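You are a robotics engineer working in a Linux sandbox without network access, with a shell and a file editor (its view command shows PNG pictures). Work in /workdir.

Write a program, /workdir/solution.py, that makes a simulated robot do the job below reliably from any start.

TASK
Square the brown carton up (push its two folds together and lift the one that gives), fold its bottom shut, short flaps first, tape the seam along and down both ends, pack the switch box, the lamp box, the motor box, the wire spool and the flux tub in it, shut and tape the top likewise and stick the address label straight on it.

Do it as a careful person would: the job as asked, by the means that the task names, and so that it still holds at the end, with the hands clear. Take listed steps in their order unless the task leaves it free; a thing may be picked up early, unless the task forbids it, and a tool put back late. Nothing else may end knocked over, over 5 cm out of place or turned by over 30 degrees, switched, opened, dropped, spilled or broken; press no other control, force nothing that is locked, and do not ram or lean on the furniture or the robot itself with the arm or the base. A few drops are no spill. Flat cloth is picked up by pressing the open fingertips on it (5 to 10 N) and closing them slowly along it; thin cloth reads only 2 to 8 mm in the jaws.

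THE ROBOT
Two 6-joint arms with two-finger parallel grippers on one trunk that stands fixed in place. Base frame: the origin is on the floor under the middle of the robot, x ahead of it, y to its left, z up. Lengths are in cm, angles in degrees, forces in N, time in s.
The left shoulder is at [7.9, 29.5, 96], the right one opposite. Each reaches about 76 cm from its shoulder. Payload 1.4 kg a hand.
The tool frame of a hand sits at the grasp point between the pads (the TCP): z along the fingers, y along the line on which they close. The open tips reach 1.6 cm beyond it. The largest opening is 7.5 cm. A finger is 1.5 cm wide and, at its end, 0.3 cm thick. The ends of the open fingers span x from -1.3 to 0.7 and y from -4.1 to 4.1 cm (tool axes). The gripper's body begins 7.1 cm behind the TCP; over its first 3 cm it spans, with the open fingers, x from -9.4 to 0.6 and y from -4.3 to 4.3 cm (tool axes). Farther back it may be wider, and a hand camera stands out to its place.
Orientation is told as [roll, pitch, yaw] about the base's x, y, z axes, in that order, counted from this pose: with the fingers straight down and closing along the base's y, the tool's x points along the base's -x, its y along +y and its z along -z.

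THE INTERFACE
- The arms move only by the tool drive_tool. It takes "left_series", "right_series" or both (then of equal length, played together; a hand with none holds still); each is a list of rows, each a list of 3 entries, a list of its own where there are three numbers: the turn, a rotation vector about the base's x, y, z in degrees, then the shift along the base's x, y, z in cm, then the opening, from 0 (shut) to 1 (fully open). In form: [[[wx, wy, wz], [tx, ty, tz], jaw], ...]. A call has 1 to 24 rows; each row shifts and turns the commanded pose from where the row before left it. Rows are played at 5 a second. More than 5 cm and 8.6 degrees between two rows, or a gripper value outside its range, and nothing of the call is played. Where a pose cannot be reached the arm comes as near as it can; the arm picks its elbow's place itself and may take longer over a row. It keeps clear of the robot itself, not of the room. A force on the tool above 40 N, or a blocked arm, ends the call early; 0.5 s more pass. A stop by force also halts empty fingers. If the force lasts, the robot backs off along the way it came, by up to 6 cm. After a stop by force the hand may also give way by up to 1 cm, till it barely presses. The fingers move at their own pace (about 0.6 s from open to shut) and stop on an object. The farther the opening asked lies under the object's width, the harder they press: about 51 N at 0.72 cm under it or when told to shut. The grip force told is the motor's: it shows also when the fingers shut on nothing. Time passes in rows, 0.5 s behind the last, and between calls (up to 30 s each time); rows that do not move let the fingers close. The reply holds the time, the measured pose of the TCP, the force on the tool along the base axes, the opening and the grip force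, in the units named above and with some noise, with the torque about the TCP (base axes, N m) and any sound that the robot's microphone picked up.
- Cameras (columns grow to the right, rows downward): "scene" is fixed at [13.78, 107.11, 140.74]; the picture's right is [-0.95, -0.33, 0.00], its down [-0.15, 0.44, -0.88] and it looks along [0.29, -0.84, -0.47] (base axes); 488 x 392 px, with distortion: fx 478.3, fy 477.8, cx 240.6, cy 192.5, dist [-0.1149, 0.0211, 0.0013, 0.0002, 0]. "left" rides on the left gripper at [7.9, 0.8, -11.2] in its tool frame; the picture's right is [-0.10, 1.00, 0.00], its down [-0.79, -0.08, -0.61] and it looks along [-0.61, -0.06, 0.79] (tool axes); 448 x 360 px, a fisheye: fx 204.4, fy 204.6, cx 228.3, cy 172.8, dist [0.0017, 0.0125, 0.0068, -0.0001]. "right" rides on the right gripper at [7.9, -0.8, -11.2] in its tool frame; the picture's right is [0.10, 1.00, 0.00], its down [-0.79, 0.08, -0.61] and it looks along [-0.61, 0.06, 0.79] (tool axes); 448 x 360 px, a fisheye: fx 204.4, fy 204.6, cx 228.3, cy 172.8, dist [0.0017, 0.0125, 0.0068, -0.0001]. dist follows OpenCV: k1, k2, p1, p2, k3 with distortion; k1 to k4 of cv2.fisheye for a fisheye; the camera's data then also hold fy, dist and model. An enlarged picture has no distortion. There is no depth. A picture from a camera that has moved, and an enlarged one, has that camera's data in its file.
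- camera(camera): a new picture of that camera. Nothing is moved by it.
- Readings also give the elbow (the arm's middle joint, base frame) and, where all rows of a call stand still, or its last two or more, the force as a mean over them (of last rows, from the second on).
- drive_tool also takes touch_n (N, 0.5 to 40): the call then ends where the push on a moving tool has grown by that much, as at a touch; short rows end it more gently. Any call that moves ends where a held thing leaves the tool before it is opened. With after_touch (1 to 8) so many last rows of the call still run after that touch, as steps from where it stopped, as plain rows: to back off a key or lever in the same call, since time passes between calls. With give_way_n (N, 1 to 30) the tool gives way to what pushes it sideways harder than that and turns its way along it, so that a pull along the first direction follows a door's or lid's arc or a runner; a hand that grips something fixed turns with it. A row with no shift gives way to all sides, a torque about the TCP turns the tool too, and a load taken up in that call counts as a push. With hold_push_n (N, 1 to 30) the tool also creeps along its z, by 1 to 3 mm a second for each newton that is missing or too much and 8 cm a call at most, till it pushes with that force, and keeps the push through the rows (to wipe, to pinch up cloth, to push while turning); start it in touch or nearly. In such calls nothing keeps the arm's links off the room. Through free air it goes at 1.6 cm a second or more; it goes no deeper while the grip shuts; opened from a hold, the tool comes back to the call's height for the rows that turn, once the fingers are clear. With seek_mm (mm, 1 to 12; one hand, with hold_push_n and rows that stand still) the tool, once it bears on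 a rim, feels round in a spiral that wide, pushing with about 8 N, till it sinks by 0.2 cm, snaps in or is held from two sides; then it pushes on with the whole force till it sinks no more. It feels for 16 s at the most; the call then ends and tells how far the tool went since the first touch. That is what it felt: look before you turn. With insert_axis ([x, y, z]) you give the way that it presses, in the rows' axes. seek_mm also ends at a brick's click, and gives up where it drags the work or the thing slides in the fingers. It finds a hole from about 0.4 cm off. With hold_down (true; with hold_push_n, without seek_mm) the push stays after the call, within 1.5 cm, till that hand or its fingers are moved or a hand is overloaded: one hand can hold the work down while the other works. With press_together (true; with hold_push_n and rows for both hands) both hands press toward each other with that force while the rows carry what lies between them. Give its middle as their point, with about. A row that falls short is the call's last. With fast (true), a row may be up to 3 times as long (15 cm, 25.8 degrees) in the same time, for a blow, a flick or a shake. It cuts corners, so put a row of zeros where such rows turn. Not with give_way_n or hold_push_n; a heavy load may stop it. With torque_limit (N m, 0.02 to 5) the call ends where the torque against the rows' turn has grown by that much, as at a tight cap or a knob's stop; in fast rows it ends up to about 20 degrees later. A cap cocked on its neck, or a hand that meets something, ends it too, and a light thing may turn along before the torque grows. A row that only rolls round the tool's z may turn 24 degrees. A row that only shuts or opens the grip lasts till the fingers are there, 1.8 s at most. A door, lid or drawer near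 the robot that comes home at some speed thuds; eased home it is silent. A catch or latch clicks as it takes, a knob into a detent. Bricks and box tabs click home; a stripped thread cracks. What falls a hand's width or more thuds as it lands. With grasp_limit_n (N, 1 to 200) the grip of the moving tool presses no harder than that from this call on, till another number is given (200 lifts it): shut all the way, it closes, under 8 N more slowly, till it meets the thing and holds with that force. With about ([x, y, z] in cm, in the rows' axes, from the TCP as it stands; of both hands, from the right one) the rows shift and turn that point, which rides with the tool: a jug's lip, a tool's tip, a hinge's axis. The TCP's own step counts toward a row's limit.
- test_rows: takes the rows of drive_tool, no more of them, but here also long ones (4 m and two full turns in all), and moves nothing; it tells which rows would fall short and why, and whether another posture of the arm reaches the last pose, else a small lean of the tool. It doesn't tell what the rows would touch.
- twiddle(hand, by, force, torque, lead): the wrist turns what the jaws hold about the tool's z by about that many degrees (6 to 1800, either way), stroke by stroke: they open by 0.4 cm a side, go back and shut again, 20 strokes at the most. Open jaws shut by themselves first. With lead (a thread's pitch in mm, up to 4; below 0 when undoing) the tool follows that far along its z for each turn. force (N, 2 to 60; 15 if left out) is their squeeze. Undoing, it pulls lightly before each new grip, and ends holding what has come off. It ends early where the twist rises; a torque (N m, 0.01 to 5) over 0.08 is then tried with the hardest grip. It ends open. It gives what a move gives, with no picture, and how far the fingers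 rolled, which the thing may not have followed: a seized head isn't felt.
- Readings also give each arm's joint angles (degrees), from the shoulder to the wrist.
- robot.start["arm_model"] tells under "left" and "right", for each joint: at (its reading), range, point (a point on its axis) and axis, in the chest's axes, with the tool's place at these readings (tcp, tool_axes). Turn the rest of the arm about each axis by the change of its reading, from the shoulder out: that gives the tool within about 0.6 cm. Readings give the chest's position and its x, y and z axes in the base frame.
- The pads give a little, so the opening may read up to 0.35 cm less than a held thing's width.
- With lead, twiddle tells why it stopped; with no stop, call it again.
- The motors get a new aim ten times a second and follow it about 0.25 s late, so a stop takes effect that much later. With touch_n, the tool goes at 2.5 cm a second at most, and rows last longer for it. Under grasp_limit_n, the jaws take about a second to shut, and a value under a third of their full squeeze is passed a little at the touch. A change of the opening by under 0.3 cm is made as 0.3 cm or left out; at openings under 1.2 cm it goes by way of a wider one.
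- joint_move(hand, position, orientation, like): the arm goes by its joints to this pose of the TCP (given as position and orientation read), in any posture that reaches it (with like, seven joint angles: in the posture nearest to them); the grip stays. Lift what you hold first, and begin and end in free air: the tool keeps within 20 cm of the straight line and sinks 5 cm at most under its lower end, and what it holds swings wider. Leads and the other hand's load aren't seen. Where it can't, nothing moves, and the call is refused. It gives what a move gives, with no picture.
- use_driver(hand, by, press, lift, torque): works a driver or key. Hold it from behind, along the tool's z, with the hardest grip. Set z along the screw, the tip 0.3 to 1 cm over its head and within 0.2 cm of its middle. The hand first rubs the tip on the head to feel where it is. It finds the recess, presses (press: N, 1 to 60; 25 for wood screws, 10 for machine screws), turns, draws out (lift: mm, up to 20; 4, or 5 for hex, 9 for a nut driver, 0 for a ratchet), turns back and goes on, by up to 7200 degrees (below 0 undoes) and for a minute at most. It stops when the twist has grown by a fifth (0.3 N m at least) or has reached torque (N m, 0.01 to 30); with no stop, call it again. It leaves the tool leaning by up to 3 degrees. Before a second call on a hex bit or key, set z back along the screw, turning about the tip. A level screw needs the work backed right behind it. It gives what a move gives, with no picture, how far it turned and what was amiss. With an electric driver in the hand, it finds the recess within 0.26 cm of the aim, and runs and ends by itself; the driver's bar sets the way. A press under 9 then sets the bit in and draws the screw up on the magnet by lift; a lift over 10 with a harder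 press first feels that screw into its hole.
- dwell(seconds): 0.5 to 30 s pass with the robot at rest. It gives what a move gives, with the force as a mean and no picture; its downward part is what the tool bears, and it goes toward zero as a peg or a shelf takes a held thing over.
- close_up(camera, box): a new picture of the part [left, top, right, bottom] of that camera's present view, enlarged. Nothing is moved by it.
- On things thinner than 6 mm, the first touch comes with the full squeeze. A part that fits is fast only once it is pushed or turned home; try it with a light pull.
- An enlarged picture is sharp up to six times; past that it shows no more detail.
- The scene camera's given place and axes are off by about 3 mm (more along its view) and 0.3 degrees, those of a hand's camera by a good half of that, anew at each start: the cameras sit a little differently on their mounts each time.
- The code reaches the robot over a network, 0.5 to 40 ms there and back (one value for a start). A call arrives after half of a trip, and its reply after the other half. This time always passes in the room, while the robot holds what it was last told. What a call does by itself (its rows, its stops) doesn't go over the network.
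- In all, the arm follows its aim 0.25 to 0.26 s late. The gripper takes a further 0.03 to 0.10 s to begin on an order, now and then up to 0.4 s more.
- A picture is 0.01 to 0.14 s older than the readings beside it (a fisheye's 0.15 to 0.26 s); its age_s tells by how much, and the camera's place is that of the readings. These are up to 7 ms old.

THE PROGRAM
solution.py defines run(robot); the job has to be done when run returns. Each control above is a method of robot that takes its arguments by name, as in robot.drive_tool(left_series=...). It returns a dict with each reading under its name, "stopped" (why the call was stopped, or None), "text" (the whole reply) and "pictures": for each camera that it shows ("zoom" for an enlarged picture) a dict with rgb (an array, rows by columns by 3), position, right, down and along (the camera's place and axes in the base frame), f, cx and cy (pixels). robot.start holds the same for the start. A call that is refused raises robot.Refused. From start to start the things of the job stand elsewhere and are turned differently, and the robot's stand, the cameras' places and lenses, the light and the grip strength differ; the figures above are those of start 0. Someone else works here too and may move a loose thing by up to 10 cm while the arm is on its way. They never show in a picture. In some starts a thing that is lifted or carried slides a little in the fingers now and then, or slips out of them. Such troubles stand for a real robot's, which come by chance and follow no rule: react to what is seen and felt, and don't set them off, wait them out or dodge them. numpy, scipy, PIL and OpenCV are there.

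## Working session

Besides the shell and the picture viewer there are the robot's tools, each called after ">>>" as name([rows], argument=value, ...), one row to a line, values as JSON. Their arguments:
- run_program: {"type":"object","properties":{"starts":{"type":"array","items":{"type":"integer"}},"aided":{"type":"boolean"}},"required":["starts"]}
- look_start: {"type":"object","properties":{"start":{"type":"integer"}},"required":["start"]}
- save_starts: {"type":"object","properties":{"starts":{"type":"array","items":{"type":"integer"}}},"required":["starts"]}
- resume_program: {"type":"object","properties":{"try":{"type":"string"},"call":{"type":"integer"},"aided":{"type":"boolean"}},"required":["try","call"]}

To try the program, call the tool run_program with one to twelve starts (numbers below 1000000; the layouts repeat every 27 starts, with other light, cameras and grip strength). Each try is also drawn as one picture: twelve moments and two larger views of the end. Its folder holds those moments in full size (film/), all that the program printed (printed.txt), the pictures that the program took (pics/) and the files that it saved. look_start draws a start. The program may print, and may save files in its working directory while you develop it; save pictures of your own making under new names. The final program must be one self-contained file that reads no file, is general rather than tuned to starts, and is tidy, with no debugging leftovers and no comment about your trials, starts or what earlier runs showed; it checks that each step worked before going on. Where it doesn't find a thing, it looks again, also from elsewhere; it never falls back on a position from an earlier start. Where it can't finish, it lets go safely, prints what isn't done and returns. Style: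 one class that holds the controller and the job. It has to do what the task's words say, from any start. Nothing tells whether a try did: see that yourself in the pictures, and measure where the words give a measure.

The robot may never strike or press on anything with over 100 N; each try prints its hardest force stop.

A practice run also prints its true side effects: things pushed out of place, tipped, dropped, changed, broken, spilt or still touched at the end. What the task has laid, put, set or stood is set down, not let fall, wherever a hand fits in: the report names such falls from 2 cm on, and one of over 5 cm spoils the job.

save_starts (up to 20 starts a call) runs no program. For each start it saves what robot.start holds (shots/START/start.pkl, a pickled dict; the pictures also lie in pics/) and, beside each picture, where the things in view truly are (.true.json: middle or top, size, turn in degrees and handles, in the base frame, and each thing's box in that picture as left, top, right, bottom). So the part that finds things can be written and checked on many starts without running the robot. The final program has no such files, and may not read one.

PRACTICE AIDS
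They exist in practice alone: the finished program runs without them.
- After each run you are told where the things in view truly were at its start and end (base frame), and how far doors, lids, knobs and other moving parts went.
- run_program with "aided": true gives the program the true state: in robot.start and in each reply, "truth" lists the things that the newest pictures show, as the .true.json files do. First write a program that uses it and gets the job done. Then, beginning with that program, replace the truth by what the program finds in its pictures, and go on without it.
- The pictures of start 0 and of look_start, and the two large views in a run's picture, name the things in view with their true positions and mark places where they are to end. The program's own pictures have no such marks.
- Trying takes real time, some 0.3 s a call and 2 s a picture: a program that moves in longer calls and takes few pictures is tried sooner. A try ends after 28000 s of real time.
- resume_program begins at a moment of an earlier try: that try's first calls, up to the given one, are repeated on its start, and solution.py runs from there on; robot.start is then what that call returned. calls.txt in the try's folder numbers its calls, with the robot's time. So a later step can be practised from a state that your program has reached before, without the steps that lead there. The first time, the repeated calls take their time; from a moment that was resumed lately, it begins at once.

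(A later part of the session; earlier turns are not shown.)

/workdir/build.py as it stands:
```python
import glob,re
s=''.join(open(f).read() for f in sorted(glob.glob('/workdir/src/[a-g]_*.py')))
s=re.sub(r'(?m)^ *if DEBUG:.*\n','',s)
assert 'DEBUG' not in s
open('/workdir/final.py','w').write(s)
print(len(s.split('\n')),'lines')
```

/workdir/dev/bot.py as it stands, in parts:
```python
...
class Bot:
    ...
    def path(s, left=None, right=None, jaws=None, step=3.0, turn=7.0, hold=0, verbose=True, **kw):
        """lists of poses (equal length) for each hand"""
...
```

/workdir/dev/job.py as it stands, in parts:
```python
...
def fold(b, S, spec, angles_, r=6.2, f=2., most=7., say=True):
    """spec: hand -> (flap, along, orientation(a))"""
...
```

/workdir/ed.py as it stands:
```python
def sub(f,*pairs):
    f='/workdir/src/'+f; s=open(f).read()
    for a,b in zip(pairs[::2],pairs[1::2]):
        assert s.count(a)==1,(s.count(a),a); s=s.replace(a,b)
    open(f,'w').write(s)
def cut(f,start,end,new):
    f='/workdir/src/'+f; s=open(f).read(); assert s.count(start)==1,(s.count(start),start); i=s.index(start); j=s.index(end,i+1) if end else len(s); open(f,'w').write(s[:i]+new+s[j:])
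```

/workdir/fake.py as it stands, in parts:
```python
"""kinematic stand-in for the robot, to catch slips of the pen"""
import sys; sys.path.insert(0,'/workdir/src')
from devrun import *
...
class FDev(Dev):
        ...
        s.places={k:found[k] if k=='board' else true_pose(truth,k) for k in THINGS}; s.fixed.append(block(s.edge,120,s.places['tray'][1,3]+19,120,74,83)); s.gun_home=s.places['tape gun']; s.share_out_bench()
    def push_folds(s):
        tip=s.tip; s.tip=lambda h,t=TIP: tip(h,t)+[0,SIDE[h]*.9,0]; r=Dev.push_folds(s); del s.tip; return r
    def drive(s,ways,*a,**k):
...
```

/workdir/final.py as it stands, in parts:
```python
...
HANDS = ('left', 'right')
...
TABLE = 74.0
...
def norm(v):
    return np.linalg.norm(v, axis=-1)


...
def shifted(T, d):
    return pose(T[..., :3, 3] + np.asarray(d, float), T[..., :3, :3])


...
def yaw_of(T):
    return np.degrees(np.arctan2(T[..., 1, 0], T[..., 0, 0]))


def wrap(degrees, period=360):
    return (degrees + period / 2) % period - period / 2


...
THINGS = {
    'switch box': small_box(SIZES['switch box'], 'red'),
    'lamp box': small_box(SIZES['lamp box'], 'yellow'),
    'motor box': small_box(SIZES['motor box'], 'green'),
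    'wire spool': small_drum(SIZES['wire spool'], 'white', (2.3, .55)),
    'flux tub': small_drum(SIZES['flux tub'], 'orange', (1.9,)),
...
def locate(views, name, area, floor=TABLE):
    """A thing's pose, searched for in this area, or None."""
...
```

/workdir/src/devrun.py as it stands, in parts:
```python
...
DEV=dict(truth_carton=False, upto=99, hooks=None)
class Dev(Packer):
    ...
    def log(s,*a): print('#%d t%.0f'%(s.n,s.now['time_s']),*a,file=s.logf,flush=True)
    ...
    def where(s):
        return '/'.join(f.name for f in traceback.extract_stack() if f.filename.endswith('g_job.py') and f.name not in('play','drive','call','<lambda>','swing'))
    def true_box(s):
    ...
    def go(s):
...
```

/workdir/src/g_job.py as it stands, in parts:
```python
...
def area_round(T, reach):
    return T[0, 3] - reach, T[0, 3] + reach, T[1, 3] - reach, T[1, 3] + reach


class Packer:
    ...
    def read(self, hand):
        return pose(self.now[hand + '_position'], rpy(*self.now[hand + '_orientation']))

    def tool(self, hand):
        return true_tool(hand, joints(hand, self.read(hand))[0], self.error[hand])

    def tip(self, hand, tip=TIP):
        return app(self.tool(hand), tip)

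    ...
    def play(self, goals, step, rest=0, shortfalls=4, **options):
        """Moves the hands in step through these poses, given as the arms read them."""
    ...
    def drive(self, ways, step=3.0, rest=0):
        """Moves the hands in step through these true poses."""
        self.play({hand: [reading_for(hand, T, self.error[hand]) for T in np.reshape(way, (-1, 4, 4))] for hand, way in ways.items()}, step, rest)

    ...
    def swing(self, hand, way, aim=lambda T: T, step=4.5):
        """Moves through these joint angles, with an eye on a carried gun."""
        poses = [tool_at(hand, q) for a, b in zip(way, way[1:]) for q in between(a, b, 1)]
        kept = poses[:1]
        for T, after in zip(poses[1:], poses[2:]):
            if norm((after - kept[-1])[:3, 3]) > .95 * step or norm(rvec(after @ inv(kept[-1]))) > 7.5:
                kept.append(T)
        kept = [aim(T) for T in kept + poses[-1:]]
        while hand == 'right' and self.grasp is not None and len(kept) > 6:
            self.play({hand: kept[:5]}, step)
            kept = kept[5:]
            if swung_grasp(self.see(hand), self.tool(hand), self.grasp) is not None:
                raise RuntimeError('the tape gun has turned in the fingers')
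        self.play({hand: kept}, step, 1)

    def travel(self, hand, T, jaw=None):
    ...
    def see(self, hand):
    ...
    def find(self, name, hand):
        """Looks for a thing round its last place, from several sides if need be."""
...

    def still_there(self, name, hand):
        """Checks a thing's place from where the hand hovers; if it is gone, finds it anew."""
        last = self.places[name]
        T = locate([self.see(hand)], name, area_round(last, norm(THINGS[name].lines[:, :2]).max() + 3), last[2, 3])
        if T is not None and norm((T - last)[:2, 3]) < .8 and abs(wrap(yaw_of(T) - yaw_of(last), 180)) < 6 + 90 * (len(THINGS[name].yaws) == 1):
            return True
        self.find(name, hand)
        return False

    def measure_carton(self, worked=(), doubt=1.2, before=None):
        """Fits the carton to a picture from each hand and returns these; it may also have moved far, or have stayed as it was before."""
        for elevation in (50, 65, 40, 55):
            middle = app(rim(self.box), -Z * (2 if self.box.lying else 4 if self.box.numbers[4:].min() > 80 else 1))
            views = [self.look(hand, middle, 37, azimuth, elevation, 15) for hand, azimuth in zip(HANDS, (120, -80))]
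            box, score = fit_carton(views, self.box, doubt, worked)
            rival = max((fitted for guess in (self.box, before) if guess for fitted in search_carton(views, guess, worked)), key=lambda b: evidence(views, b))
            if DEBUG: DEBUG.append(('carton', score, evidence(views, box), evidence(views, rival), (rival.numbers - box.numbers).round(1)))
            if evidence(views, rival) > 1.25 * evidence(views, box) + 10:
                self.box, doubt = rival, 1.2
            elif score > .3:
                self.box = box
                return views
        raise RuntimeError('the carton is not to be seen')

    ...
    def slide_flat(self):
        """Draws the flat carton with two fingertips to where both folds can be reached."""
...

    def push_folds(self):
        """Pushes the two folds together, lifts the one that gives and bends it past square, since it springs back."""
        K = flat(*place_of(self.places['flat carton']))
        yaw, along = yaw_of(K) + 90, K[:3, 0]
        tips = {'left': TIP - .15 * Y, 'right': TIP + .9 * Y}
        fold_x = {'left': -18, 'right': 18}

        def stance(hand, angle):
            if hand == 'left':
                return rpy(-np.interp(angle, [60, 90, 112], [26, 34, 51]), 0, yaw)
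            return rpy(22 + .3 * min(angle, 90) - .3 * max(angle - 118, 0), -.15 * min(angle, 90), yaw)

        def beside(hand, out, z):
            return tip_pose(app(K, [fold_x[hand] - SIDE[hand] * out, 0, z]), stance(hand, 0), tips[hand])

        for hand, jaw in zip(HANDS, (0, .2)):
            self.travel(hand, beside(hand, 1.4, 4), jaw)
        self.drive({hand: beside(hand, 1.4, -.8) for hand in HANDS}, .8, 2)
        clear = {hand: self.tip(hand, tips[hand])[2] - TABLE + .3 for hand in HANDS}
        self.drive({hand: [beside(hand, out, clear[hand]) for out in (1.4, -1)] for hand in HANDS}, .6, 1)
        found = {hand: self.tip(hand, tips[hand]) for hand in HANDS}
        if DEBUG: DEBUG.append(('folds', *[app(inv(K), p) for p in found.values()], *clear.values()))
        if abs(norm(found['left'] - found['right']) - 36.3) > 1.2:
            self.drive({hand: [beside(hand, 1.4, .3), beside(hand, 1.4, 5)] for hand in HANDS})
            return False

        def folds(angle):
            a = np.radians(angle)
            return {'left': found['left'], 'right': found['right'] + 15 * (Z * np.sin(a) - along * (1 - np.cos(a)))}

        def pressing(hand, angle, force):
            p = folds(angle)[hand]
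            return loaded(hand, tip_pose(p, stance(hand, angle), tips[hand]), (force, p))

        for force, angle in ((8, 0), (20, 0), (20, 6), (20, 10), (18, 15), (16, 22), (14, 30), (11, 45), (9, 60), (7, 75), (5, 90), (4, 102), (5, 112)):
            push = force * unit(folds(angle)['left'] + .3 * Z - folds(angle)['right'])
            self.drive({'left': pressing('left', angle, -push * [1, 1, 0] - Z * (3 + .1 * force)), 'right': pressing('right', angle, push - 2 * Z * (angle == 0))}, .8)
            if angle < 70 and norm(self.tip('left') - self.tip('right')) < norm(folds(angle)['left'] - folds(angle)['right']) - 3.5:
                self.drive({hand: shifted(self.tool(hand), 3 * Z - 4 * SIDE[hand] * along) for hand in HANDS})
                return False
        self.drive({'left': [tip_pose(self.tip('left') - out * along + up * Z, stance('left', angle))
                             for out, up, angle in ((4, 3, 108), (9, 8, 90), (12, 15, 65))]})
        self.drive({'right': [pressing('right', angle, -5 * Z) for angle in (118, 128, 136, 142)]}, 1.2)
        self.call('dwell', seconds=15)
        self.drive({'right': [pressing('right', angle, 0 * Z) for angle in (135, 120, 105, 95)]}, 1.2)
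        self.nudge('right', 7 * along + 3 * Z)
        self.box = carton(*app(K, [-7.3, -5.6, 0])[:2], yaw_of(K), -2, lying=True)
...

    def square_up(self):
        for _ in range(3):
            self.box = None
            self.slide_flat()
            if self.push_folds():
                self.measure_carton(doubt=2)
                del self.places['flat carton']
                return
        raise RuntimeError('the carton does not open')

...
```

```bash
cd /workdir && cp -r src src_bak12 && cp final.py final_v125.py && python - <<'E'
from ed import *
import glob
print([f for f in glob.glob('src/*.py') if 'def still_there' in open(f).read()])
sub('g_job.py',"        self.play({hand: kept}, step, 1)\n","        self.play({hand: kept}, step, 3)\n",
'"""Moves through these joint angles, with an eye on a carried gun."""','"""Moves through these joint angles, with an eye on a carried gun, and lets the wrist come to rest."""',
"    def push_folds(self):\n","    def push_folds(self, lower):\n",
"clear = {hand: self.tip(hand, tips[hand])[2] - TABLE + .3 for hand in HANDS}","clear = {hand: self.tip(hand, tips[hand])[2] - TABLE + .3 - lower * (hand == 'left') for hand in HANDS}",
"""    def square_up(self):
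        for _ in range(3):
""","""    def square_up(self):
        \"\"\"Opens the flat carton; the left fingertip comes lower each time that it has ridden over its thin fold.\"\"\"
        for lower in (0, .3, .5):
""","if self.push_folds():","if self.push_folds(lower):")
cut('g_job.py',"    def still_there(self","    def measure_carton(self",'''    def still_there(self, name, hand):
        """Checks a thing's place from where the hand hovers; if it is off, puts it right or finds it anew."""
        last = self.places[name]
        T = locate([self.see(hand)], name, area_round(last, norm(THINGS[name].lines[:, :2]).max() + 3), last[2, 3])
        if T is None or abs(wrap(yaw_of(T) - yaw_of(last), 180)) > 6 + 90 * (len(THINGS[name].yaws) == 1):
            self.find(name, hand)
        elif norm((T - last)[:2, 3]) > .8:
            self.places[name] = shifted(last, (T - last)[:3, 3] * [1, 1, 0])
        else:
            return True
        return False

''')
s=open('fake.py').read().replace("def push_folds(s):","def push_folds(s,lower):").replace("Dev.push_folds(s)","Dev.push_folds(s,lower)"); open('fake.py','w').write(s)
E
cat > solution.py <<'E'
import sys; sys.path.insert(0,'/workdir/src')
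from devrun import *
import textwrap
src=open('/workdir/src/g_job.py').read(); i=src.index('    def push_folds'); j=src.index('    def square_up')
code=textwrap.dedent(src[i:j]).replace("if angle < 70 and norm(","if angle == 6 and self.probe or angle < 70 and norm(").replace("            self.drive({hand: shifted(self.tool(hand), 3 * Z - 4","            self.log('   at',force,angle,'closed by %.1f'%(norm(folds(angle)['left'] - folds(angle)['right'])-norm(self.tip('left') - self.tip('right'))),'found',found['left'].round(2),found['right'].round(2),'clear',clear, 'wall',[v['now'] for k,v in self.fresh.items() if k.endswith('wall')][:1])\n            self.drive({hand: shifted(self.tool(hand), 3 * Z - 4")
ns=dict(lib.__dict__); exec(code,ns)
class D(Dev):
    push_folds=ns['push_folds']
    def square_up(s):
        s.probe=True
        for lower in (0,.3,.5):
            s.box=None; s.slide_flat(); s.log('  lower',lower); s.push_folds(lower)
        s.probe=False; s.slide_flat(); s.log('  full .5',s.push_folds(.5))
        if s.box: s.measure_carton(doubt=2)
DEV['upto']=3
def run(robot): D(robot).go()
E
grep -n "lower" src/g_job.py
```

```text
['src/g_job.py', 'src/devrun.py']
500:    def push_folds(self, lower):
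518:        clear = {hand: self.tip(hand, tips[hand])[2] - TABLE + .3 - lower * (hand == 'left') for hand in HANDS}
550:        """Opens the flat carton; the left fingertip comes lower each time that it has ridden over its thin fold."""
551:        for lower in (0, .3, .5):
554:            if self.push_folds(lower):
```

>>> run_program(starts=[15397,16479,10828], aided=true)

```text
start 15397: the program ran to its end; ended at 357 s after 169 calls; force stops 0; side effects: none; picture: runs/130_start15397/film.png
truly, at the start (base frame, cm): brown carton middle [39.2, 3.6, 74.2], turned -106.0 degrees; switch box middle [38.2, 25.8, 75.6], turned -87.0 degrees; brown carton inside top [34.4, 5.0, 81.8], turned -106.0 degrees; lamp box middle [46.7, 29.6, 75.7], turned 2.0 degrees; motor box middle [46.2, 22.0, 76.1], turned -3.0 degrees; wire spool middle [30.7, 29.9, 75.8], turned 90.0 degrees; flux tub middle [30.9, 21.9, 76.3], turned -90.0 degrees; address label middle [48.1, -51.5, 81.5], turned -92.0 degrees; brown carton back bottom flap middle [25.9, -8.1, 75.1], turned to 0.0 degrees (shut 90.0, open 0.0); brown carton back wall middle [34.9, -10.8, 75.1], turned to 178.0 degrees (shut 90.0, open 0.0); order tray middle [38.7, 25.8, 74.6], turned -90.0 degrees; brown carton front bottom flap middle [30.2, 6.2, 74.2], turned to 0.0 degrees (shut 90.0, open 0.0); brown carton left bottom flap middle [31.4, 9.0, 74.8], turned to 0.0 degrees (shut 90.0, open 0.0); brown carton left wall middle [40.0, 6.5, 74.8], turned to 2.0 degrees (shut 90.0, open 0.0); brown carton back top flap middle [43.9, -13.4, 75.1], turned to 0.0 degrees (shut 90.0, open 0.0); brown carton front top flap middle [48.2, 0.9, 74.2], turned to 0.0 degrees (shut 90.0, open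 0.0)
truly, at the end (base frame, cm): brown carton middle [48.5, -6.6, 74.2], turned -95.0 degrees; switch box middle [38.2, 25.8, 75.6], turned -87.0 degrees; brown carton inside top [43.6, -6.2, 81.8], turned -95.0 degrees; lamp box middle [46.7, 29.6, 75.7], turned 2.0 degrees; motor box middle [46.2, 22.0, 76.1], turned -3.0 degrees; wire spool middle [30.7, 29.9, 75.8], turned 90.0 degrees; flux tub middle [30.9, 21.9, 76.3], turned -90.0 degrees; address label middle [48.1, -51.5, 81.5], turned -92.0 degrees; brown carton back bottom flap middle [39.2, -5.2, 89.5], turned to -0.0 degrees (shut 90.0, open 0.0); brown carton right wall middle [47.7, -16.9, 81.9], turned to 92.2 degrees (shut 90.0, open 0.0); brown carton right bottom flap middle [38.7, -16.2, 81.8], turned to 0.4 degrees (shut 90.0, open 0.0); brown carton back wall middle [48.6, -6.0, 89.5], turned to 87.8 degrees (shut 90.0, open 0.0); brown carton left bottom flap middle [40.4, 5.1, 81.9], turned to -0.2 degrees (shut 90.0, open 0.0); brown carton left wall middle [49.4, 4.4, 81.9], turned to 92.2 degrees (shut 90.0, open 0.0); brown carton right top flap middle [56.7, -17.6, 81.9], turned to 0.2 degrees (shut 90.0, open 0.0); brown carton back top flap middle [57.9, -6.7, 89.5], turned to 0.2 degrees (shut 90.0, open 0.0)
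truly, parts that move: brown carton back bottom flap turns from 90 (shut) to 0 (open) degrees: 0 at the start, -0.1 to 0 on the way, -0 at the end; brown carton back wall turns from 90 (shut) to 0 (open) degrees: 178 at the start, 45 to 178 on the way, 87.8 at the end; brown carton front bottom flap turns from 90 (shut) to 0 (open) degrees: 0 at the start, 0 to 0.6 on the way, 0.5 at the end; brown carton left bottom flap turns from 90 (shut) to 0 (open) degrees: 0 at the start, -0.2 to 0 on the way, -0.2 at the end; brown carton left wall turns from 90 (shut) to 0 (open) degrees: 2 at the start, 2 to 135 on the way, 92.2 at the end; brown carton back top flap turns from 90 (shut) to 0 (open) degrees: 0 at the start, 0 to 0.2 on the way, 0.2 at the end; brown carton front top flap turns from 90 (shut) to 0 (open) degrees: 0 at the start, 0 to 0.4 on the way, 0.1 at the end; brown carton left top flap turns from 90 (shut) to 0 (open) degrees: 0 at the start, -0.1 to 0.1 on the way, -0.1 at the end
done

start 16479: the program ran to its end; ended at 357 s after 162 calls; force stops 0; side effects: none; picture: runs/130_start16479/film.png
truly, at the start (base frame, cm): brown carton middle [52.2, 11.1, 74.2], turned -93.0 degrees; switch box middle [54.5, 35.5, 75.6], turned -87.0 degrees; brown carton inside top [47.2, 11.3, 81.8], turned -93.0 degrees; lamp box middle [63.0, 39.3, 75.7], turned 2.0 degrees; motor box middle [62.5, 31.7, 76.1], turned -3.0 degrees; wire spool middle [47.0, 39.5, 75.8], turned 90.0 degrees; flux tub middle [47.2, 31.5, 76.3], turned -90.0 degrees; address label middle [54.4, -43.1, 81.5], turned -57.0 degrees; brown carton back bottom flap middle [42.1, -3.4, 75.1], turned to 0.0 degrees (shut 90.0, open 0.0); brown carton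 right bottom flap middle [42.3, -6.5, 74.4], turned to -0.0 degrees (shut 90.0, open 0.0); brown carton front bottom flap middle [42.8, 11.5, 74.2], turned to 0.0 degrees (shut 90.0, open 0.0); brown carton left bottom flap middle [43.4, 14.5, 74.8], turned to 0.0 degrees (shut 90.0, open 0.0); brown carton back wall middle [51.4, -3.9, 75.1], turned to 178.0 degrees (shut 90.0, open 0.0); brown carton left wall middle [52.3, 14.1, 74.8], turned to 2.0 degrees (shut 90.0, open 0.0); brown carton back top flap middle [60.8, -4.4, 75.1], turned to 0.0 degrees (shut 90.0, open 0.0); blue tape gun middle [54.9, -21.8, 76.9], turned -3.0 degrees
truly, at the end (base frame, cm): brown carton middle [46.5, 4.7, 74.2], turned -90.0 degrees; switch box middle [54.5, 35.5, 75.6], turned -87.0 degrees; lamp box middle [63.0, 39.3, 75.7], turned 2.0 degrees; motor box middle [62.5, 31.7, 76.1], turned -3.0 degrees; wire spool middle [47.0, 39.5, 75.8], turned 90.0 degrees; flux tub middle [47.2, 31.5, 76.3], turned -90.0 degrees; address label middle [54.4, -43.1, 81.5], turned -57.0 degrees; brown carton back bottom flap middle [37.1, 5.3, 89.5], turned to 0.0 degrees (shut 90.0, open 0.0); brown carton left bottom flap middle [37.6, 15.7, 81.9], turned to 0.0 degrees (shut 90.0, open 0.0); brown carton right wall middle [46.4, -5.7, 81.9], turned to 92.1 degrees (shut 90.0, open 0.0); brown carton back wall middle [46.5, 5.3, 89.5], turned to 87.9 degrees (shut 90.0, open 0.0); brown carton right bottom flap middle [37.4, -5.6, 81.9], turned to 0.3 degrees (shut 90.0, open 0.0); brown carton left wall middle [46.5, 15.7, 81.9], turned to 92.1 degrees (shut 90.0, open 0.0); brown carton right top flap middle [55.4, -5.7, 81.9], turned to 0.0 degrees (shut 90.0, open 0.0); brown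 carton back top flap middle [55.9, 5.3, 89.5], turned to 0.1 degrees (shut 90.0, open 0.0); brown carton left top flap middle [55.5, 15.7, 81.9], turned to -0.0 degrees (shut 90.0, open 0.0)
truly, parts that move: brown carton back bottom flap turns from 90 (shut) to 0 (open) degrees: 0 at the start, 0 to 0.1 on the way, 0 at the end; brown carton right bottom flap turns from 90 (shut) to 0 (open) degrees: -0 at the start, -0 to 0.3 on the way, 0.3 at the end; brown carton front bottom flap turns from 90 (shut) to 0 (open) degrees: 0 at the start, 0 to 0.4 on the way, 0.3 at the end; brown carton left bottom flap turns from 90 (shut) to 0 (open) degrees: 0 at the start, 0 to 0.1 on the way, 0 at the end; brown carton back wall turns from 90 (shut) to 0 (open) degrees: 178 at the start, 45 to 178 on the way, 87.9 at the end; brown carton left wall turns from 90 (shut) to 0 (open) degrees: 2 at the start, 2 to 135 on the way, 92.1 at the end; brown carton back top flap turns from 90 (shut) to 0 (open) degrees: 0 at the start, 0 to 0.1 on the way, 0.1 at the end; brown carton left top flap turns from 90 (shut) to 0 (open) degrees: 0 at the start, 0 to 0 on the way, -0 at the end
done

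start 10828: the program ran to its end; ended at 368 s after 162 calls; force stops 0; side effects: none; picture: runs/130_start10828/film.png
truly, at the start (base frame, cm): brown carton middle [52.3, 15.6, 74.2], turned -91.0 degrees; switch box middle [48.5, 40.3, 75.6], turned -82.0 degrees; brown carton inside top [47.3, 15.6, 81.8], turned -91.0 degrees; lamp box middle [56.7, 44.8, 75.7], turned 7.0 degrees; motor box middle [56.8, 37.1, 76.1], turned 2.0 degrees; wire spool middle [40.7, 43.7, 75.8], turned 95.0 degrees; flux tub middle [41.6, 35.7, 76.3], turned -85.0 degrees; address label middle [60.3, -36.1, 81.5], turned -87.0 degrees; brown carton back bottom flap middle [42.8, 0.7, 75.1], turned to 0.0 degrees (shut 90.0, open 0.0); brown carton front bottom flap middle [42.9, 15.7, 74.2], turned to 0.0 degrees (shut 90.0, open 0.0); brown carton back wall middle [52.1, 0.6, 75.1], turned to 178.0 degrees (shut 90.0, open 0.0); brown carton left bottom flap middle [43.3, 18.7, 74.8], turned to 0.0 degrees (shut 90.0, open 0.0); blue tape gun middle [51.7, -18.1, 76.9], turned 11.0 degrees; brown carton left wall middle [52.3, 18.6, 74.8], turned to 2.0 degrees (shut 90.0, open 0.0); brown carton back top flap middle [61.5, 0.5, 75.1], turned to 0.0 degrees (shut 90.0, open 0.0); order tray middle [49.0, 40.3, 74.6], turned -85.0 degrees
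truly, at the end (base frame, cm): brown carton middle [46.8, 9.0, 74.2], turned -89.0 degrees; switch box middle [48.5, 40.3, 75.6], turned -82.0 degrees; lamp box middle [56.7, 44.8, 75.7], turned 7.0 degrees; motor box middle [56.8, 37.1, 76.1], turned 2.0 degrees; wire spool middle [40.7, 43.7, 75.8], turned 95.0 degrees; flux tub middle [41.6, 35.7, 76.3], turned -85.0 degrees; address label middle [60.3, -36.1, 81.5], turned -87.0 degrees; brown carton left bottom flap middle [37.5, 19.7, 81.9], turned to 0.0 degrees (shut 90.0, open 0.0); brown carton back bottom flap middle [37.4, 9.3, 89.5], turned to 0.2 degrees (shut 90.0, open 0.0); brown carton right wall middle [47.1, -1.4, 81.9], turned to 91.9 degrees (shut 90.0, open 0.0); brown carton right bottom flap middle [38.1, -1.6, 81.9], turned to 0.2 degrees (shut 90.0, open 0.0); brown carton left wall middle [46.5, 19.9, 81.9], turned to 91.9 degrees (shut 90.0, open 0.0); brown carton back wall middle [46.8, 9.5, 89.5], turned to 88.1 degrees (shut 90.0, open 0.0); brown carton right top flap middle [56.0, -1.2, 81.9], turned to 0.0 degrees (shut 90.0, open 0.0); brown carton left top flap middle [55.5, 20.2, 81.9], turned to 0.0 degrees (shut 90.0, open 0.0); brown carton back top flap middle [56.2, 9.8, 89.5], turned to 0.1 degrees (shut 90.0, open 0.0)
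truly, parts that move: brown carton back bottom flap turns from 90 (shut) to 0 (open) degrees: 0 at the start, 0 to 0.2 on the way, 0.2 at the end; brown carton front bottom flap turns from 90 (shut) to 0 (open) degrees: 0 at the start, 0 to 0.3 on the way, 0.3 at the end; brown carton back wall turns from 90 (shut) to 0 (open) degrees: 178 at the start, 45 to 178 on the way, 88.1 at the end; brown carton left bottom flap turns from 90 (shut) to 0 (open) degrees: 0 at the start, 0 to 0.1 on the way, 0 at the end; brown carton left wall turns from 90 (shut) to 0 (open) degrees: 2 at the start, 2 to 135 on the way, 91.9 at the end; brown carton back top flap turns from 90 (shut) to 0 (open) degrees: 0 at the start, 0 to 0.1 on the way, 0.1 at the end; brown carton left top flap turns from 90 (shut) to 0 (open) degrees: 0 at the start, -0.1 to 0 on the way, 0 at the end; brown carton front top flap turns from 90 (shut) to 0 (open) degrees: 0 at the start, 0 to 0.5 on the way, 0.4 at the end
done
```

```bash
cd /workdir && cp final.py solution.py; for d in runs/130*; do echo $d; cut -c1-200 $d/log.txt | grep -v "seat"; done
```

```text
runs/130_start10828
#0 t0 == 0 finding the things real 0 cpu 0
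#60 t95   spots [ 45.5   0.  -90. ] [ 43.   0. -35.] [ 35.1 -45.   45. ] edge 27.6
#60 t95 == 1 clearing the gun away real 190 cpu 56
#62 t129   found tape gun [ 51.7 -17.8  11.7] off [ 0.1  0.3 -0.2] 0.7 1.26
#79 t156 == 2 squaring the carton real 247 cpu 60
#82 t163   found flat carton [ 51.9   8.  -90. ] off [ 0.1 -0.2 -0. ] 1.0 1.05
#94 t194   found flat carton [ 45.8   0.1 -92.7] off [ 0.  -0.2  0. ] 0.3 1.06
#94 t194   lower 0
#98 t209   dbg folds [-17.82  -0.02   0.04] [17.86 -0.15  0.59] 0.26 0.92
#101 t214    at 20 6 closed by 0.2 found [46.67 17.88 74.04] [ 44.83 -17.75  74.59] clear {'left': np.float64(0.2551264993424979), 'right': np.float64(0.9212617251331097)} wall [5.5]
#105 t222   found flat carton [ 44.8  -0.  -92.4] off [ 0.2 -0.2  0.2] 0.6 1.05
#105 t222   lower 0.3
#109 t238   dbg folds [-17.76   0.01   0.02] [17.9   0.13  0.74] -0.02 0.89
#112 t242    at 20 6 closed by 0.2 found [45.56 17.74 74.02] [ 44.17 -17.89  74.74] clear {'left': np.float64(-0.015147504310803583), 'right': np.float64(0.8876936670911306)} wall [5.7]
#116 t251   found flat carton [ 43.7  -0.3 -91.1] off [ 0.1 -0.3  0.2] -0.1 1.07
#116 t251   lower 0.5
#120 t265   dbg folds [-17.88   0.28   0.05] [17.77 -0.04  0.64] -0.2 0.92
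#123 t270    at 20 6 closed by 0.1 found [44.36 17.53 74.05] [ 43.37 -18.1   74.64] clear {'left': np.float64(-0.20189127722013894), 'right': np.float64(0.9186630651966425)} wall [5.3]
#127 t278   found flat carton [ 43.1  -0.5 -90.4] off [ 0.2 -0.2  0.3] 0.6 1.03
#136 t304   found flat carton [ 46.3   0.4 -88.9] off [ 0.1 -0.2  0.1] 0.1 1.07
#140 t319   dbg folds [-17.81   0.12   0.01] [17.82  0.1   0.66] -0.23 0.86
#158 t361   full .5 True
#162 t368   carton [ 41   9 -88  -2   0   0   0   0]  off [ 0.  -0.  -0.3 -0.7] [0 0 0 0] sc 0.74 ev 173/172
#162 t368 == done real 481 cpu 83
runs/130_start15397
#0 t0 == 0 finding the things real 0 cpu 0
#60 t93   spots [ 45.5 -14.  -90. ] [ 42.  -3. -35.] [  33.   -52.5 -105. ] edge 18.0
#60 t93 == 1 clearing the gun away real 184 cpu 57
#62 t128   found tape gun [ 42.9 -33.8   8.1] off [ 0.2  0.1 -0.1] -0.9 1.32
#82 t156 == 2 squaring the carton real 244 cpu 61
#86 t167   found flat carton [  36.7   -3.6 -106.4] off [ 0.1 -0.4  0.2] -0.4 1.07
#100 t195   found flat carton [ 45.6 -13.3 -89.4] off [-0.  -0.1  0. ] -0.4 1.06
#100 t195   lower 0
#104 t209   dbg folds [-17.7    0.22   0.25] [17.74  0.06  0.74] 0.28 0.89
#107 t214    at 20 6 closed by 0.3 found [45.64  4.41 74.25] [ 45.82 -31.03  74.74] clear {'left': np.float64(0.2765895550002881), 'right': np.float64(0.8860927273388939)} wall [6.6]
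#111 t222   found flat carton [ 44.4 -13.4 -90. ] off [ 0.2 -0.5  0.1] -0.0 1.11
#111 t222   lower 0.3
#115 t235   dbg folds [-17.76   0.12   0.01] [17.71  0.14  0.71] -0.02 0.9
#118 t240    at 20 6 closed by 0.3 found [44.54  4.4  74.01] [ 44.55 -31.08  74.71] clear {'left': np.float64(-0.021646072495641988), 'right': np.float64(0.901170244070076)} wall [6.8]
#122 t248   found flat carton [ 43.8 -13.3 -90.2] off [ 0.1 -0.4  0.1] -0.2 1.10
#122 t248   lower 0.5
#126 t261   dbg folds [-17.87   0.24   0.01] [17.62  0.25  0.7 ] -0.22 0.92
#129 t266    at 20 6 closed by 0.2 found [44.05  4.54 74.01] [ 43.95 -30.94  74.7 ] clear {'left': np.float64(-0.22140178526541093), 'right': np.float64(0.9184430346444998)} wall [5.5]
#133 t274   found flat carton [ 43.3 -13.1 -91.5] off [ 0.1 -0.3  0.1] -0.5 1.11
#142 t293   found flat carton [ 47.6 -15.1 -94.8] off [-0.  -0.1 -0. ] 0.2 1.08
#146 t306   dbg folds [-17.66   0.33  -0.1 ] [17.75  0.27  0.67] -0.3 0.89
#164 t348   full .5 True
#169 t357   carton [ 43  -6 -95  -2   0   0   0   0]  off [ 0.1  0.   0.2 -1.2] [ 0  0 -1  0] sc 0.72 ev 157/166
#169 t357 == done real 467 cpu 83
runs/130_start16479
#0 t0 == 0 finding the things real 0 cpu 0
#60 t93   spots [ 45.5  -4.  -90. ] [ 44.3   0.  -35. ] [ 40.3 -42.  -82.5] edge 32.8
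#60 t93 == 1 clearing the gun away real 187 cpu 56
#62 t128   found tape gun [ 55.  -21.7  -2.5] off [ 0.1  0.1 -0.2] 0.5 1.29
#79 t154 == 2 squaring the carton real 242 cpu 60
#82 t162   found flat carton [ 51.6   3.5 -92.8] off [ 0.2 -0.2  0.1] 0.2 1.12
#94 t188   found flat carton [ 46.2  -3.9 -89.4] off [ 0.1 -0.3  0.2] 0.6 1.13
#94 t188   lower 0
#98 t201   dbg folds [-17.77  -0.01   0.1 ] [17.88 -0.07  0.61] 0.27 0.88
#101 t206    at 20 6 closed by 0.1 found [46.05 13.86 74.1 ] [ 46.36 -21.79  74.61] clear {'left': np.float64(0.27002794811601233), 'right': np.float64(0.8825805699483908)} wall [5.7]
#105 t216   found flat carton [ 45.5  -4.  -89.3] off [ 0.2 -0.3  0.4] -0.3 1.11
#105 t216   lower 0.3
#109 t231   dbg folds [-17.74  -0.04   0.  ] [17.93  0.04  0.62] -0.03 0.88
#112 t235    at 20 6 closed by 0.1 found [45.21 13.69 74.  ] [ 45.72 -21.98  74.62] clear {'left': np.float64(-0.026259378001995515), 'right': np.float64(0.8808217077507436)} wall [5.8]
#116 t245   found flat carton [ 44.4  -4.3 -89.2] off [ 0.3 -0.4  0.4] -0.2 1.18
#116 t245   lower 0.5
#120 t260   dbg folds [-17.68   0.06   0.01] [17.98  0.16  0.63] -0.19 0.89
#123 t265    at 20 6 closed by 0.0 found [44.18 13.43 74.01] [ 44.78 -22.23  74.63] clear {'left': np.float64(-0.1899031668620637), 'right': np.float64(0.8938597558167516)} wall [5.1]
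#127 t273   found flat carton [ 43.4  -4.5 -89.4] off [ 0.2 -0.4  0.4] -0.4 1.17
#136 t296   found flat carton [ 46.   -3.8 -90.6] off [ 0.1 -0.2  0.1] 0.4 1.14
#140 t308   dbg folds [-17.85   0.16  -0.03] [17.79  0.2   0.65] -0.24 0.89
#158 t350   full .5 True
#162 t357   carton [ 41   5 -90  -2   0   0   0   0]  off [ 0.1 -0.1 -0.3 -0.4] [0 0 0 0] sc 0.88 ev 222/222
#162 t357 == done real 460 cpu 82
```

```bash
cd /workdir && python - <<'E'
import glob,re,numpy as np
R=[]
for f in sorted(glob.glob('runs/*/log.txt')):
    for l in open(f):
        if 'dbg folds' in l:
            x=[float(v) for v in re.findall(r'-?\d+\.\d*(?:e-?\d+)?',l.split('folds')[1])]
            if len(x)==8: R.append((f.split('/')[1],np.linalg.norm(np.subtract(x[:3],x[3:6])),x[2],x[6],x[0],x[3]))
print(len(R)); d=np.array([r[1:] for r in R]); print(np.percentile(d,[0,2,10,50,90,98,100],axis=0).round(2))
for r in sorted(R,key=lambda r:r[1])[:6]+sorted(R,key=lambda r:r[1])[-4:]: print(r[0],np.round(r[1:],2))
E
```

```text
37
[[ 3.537e+01 -1.000e-01 -3.000e-01 -1.788e+01  1.762e+01]
 [ 3.540e+01 -9.000e-02 -2.600e-01 -1.787e+01  1.768e+01]
 [ 3.544e+01 -4.000e-02 -2.100e-01 -1.784e+01  1.772e+01]
 [ 3.553e+01  1.000e-02  2.100e-01 -1.774e+01  1.778e+01]
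 [ 3.567e+01  2.500e-01  2.800e-01 -1.766e+01  1.790e+01]
 [ 3.568e+01  4.300e-01  2.900e-01 -1.759e+01  1.795e+01]
 [ 3.568e+01  5.500e-01  3.000e-01 -1.759e+01  1.798e+01]]
099_start32 [ 35.37   0.38   0.15 -17.59  17.78]
099_start27 [ 35.41   0.55   0.22 -17.63  17.78]
130_start15397 [ 35.42  -0.1   -0.3  -17.66  17.75]
106_start43 [ 35.44   0.06   0.24 -17.69  17.75]
130_start15397 [ 35.44   0.25   0.28 -17.7   17.74]
099_start33 [ 35.46   0.34   0.3  -17.74  17.72]
130_start10828 [ 3.567e+01  2.000e-02 -2.000e-02 -1.776e+01  1.790e+01]
106_start39 [ 3.567e+01 -1.000e-02  2.300e-01 -1.775e+01  1.791e+01]
130_start16479 [ 3.568e+01  0.000e+00 -3.000e-02 -1.774e+01  1.793e+01]
130_start10828 [ 35.68   0.04   0.26 -17.82  17.86]
```

```bash
cd /workdir && export OMP_NUM_THREADS=1 OPENBLAS_NUM_THREADS=1 && python - <<'E'
from ed import *
sub('g_job.py',"    def push_folds(self, lower):\n","    def push_folds(self, skim):\n",
"clear = {hand: self.tip(hand, tips[hand])[2] - TABLE + .3 - lower * (hand == 'left') for hand in HANDS}","clear = {hand: self.tip(hand, tips[hand])[2] - TABLE + gap for hand, gap in zip(HANDS, (skim, .3))}",
"the left fingertip comes lower each time that it has ridden over its thin fold.","the left fingertip skims the bench, since it easily rides over its thin fold.",
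"for lower in (0, .3, .5):","for skim in (.05, -.2, .3):","self.push_folds(lower)","self.push_folds(skim)","- 36.3) > 1.2","- 36) > 1.1")
E
python build.py && python unused.py && diff final_v125.py final.py; python fake.py 3 | tail -3; cp final.py solution.py
```

```text
1920 lines
unused run
unused attrs ['fields']
undefined []
classes ['Packer'] longest 173
[]
1073c1073
<         """Moves through these joint angles, with an eye on a carried gun."""
---
>         """Moves through these joint angles, with an eye on a carried gun, and lets the wrist come to rest."""
1085c1085
<         self.play({hand: kept}, step, 1)
---
>         self.play({hand: kept}, step, 3)
1170c1170
<         """Checks a thing's place from where the hand hovers; if it is gone, finds it anew."""
---
>         """Checks a thing's place from where the hand hovers; if it is off, puts it right or finds it anew."""
1173c1173,1177
<         if T is not None and norm((T - last)[:2, 3]) < .8 and abs(wrap(yaw_of(T) - yaw_of(last), 180)) < 6 + 90 * (len(THINGS[name].yaws) == 1):
---
>         if T is None or abs(wrap(yaw_of(T) - yaw_of(last), 180)) > 6 + 90 * (len(THINGS[name].yaws) == 1):
>             self.find(name, hand)
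>         elif norm((T - last)[:2, 3]) > .8:
>             self.places[name] = shifted(last, (T - last)[:3, 3] * [1, 1, 0])
>         else:
1175d1178
<         self.find(name, hand)
1325c1328
<     def push_folds(self):
---
>     def push_folds(self, skim):
1343c1346
<         clear = {hand: self.tip(hand, tips[hand])[2] - TABLE + .3 for hand in HANDS}
---
>         clear = {hand: self.tip(hand, tips[hand])[2] - TABLE + gap for hand, gap in zip(HANDS, (skim, .3))}
1346c1349
<         if abs(norm(found['left'] - found['right']) - 36.3) > 1.2:
---
>         if abs(norm(found['left'] - found['right']) - 36) > 1.1:
1374c1377,1378
<         for _ in range(3):
---
>         """Opens the flat carton; the left fingertip skims the bench, since it easily rides over its thin fold."""
>         for skim in (.05, -.2, .3):
1377c1381
<             if self.push_folds():
---
>             if self.push_folds(skim):
Traceback (most recent call last):
  File "/workdir/fake.py", line 6, in <module>
    V,truth=balanced(n); found={**pickle.load(open('/workdir/found0.pkl','rb')),**pickle.load(open('/workdir/found1.pkl','rb'))}[n]
            ~~~~~~~~^^^
  File "/workdir/src/lib.py", line 21, in balanced
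    V,truth=placed(n)
            ~~~~~~^^^
  File "/workdir/src/lib.py", line 18, in placed
    V,truth=survey(n); place_views(V,pickle.load(open('/workdir/runs/076_start%d/err.pkl'%n,'rb'))); return V,truth
            ~~~~~~^^^
  File "/workdir/src/lib.py", line 6, in survey
    log,sc,truth=pickle.load(open('/workdir/runs/076_start%d/cal.pkl'%n,'rb')); V=[]
                             ~~~~^^^^^^^^^^^^^^^^^^^^^^^^^^^^^^^^^^^^^^^^^^^^
FileNotFoundError: [Errno 2] No such file or directory: '/workdir/runs/076_start3/cal.pkl'
```

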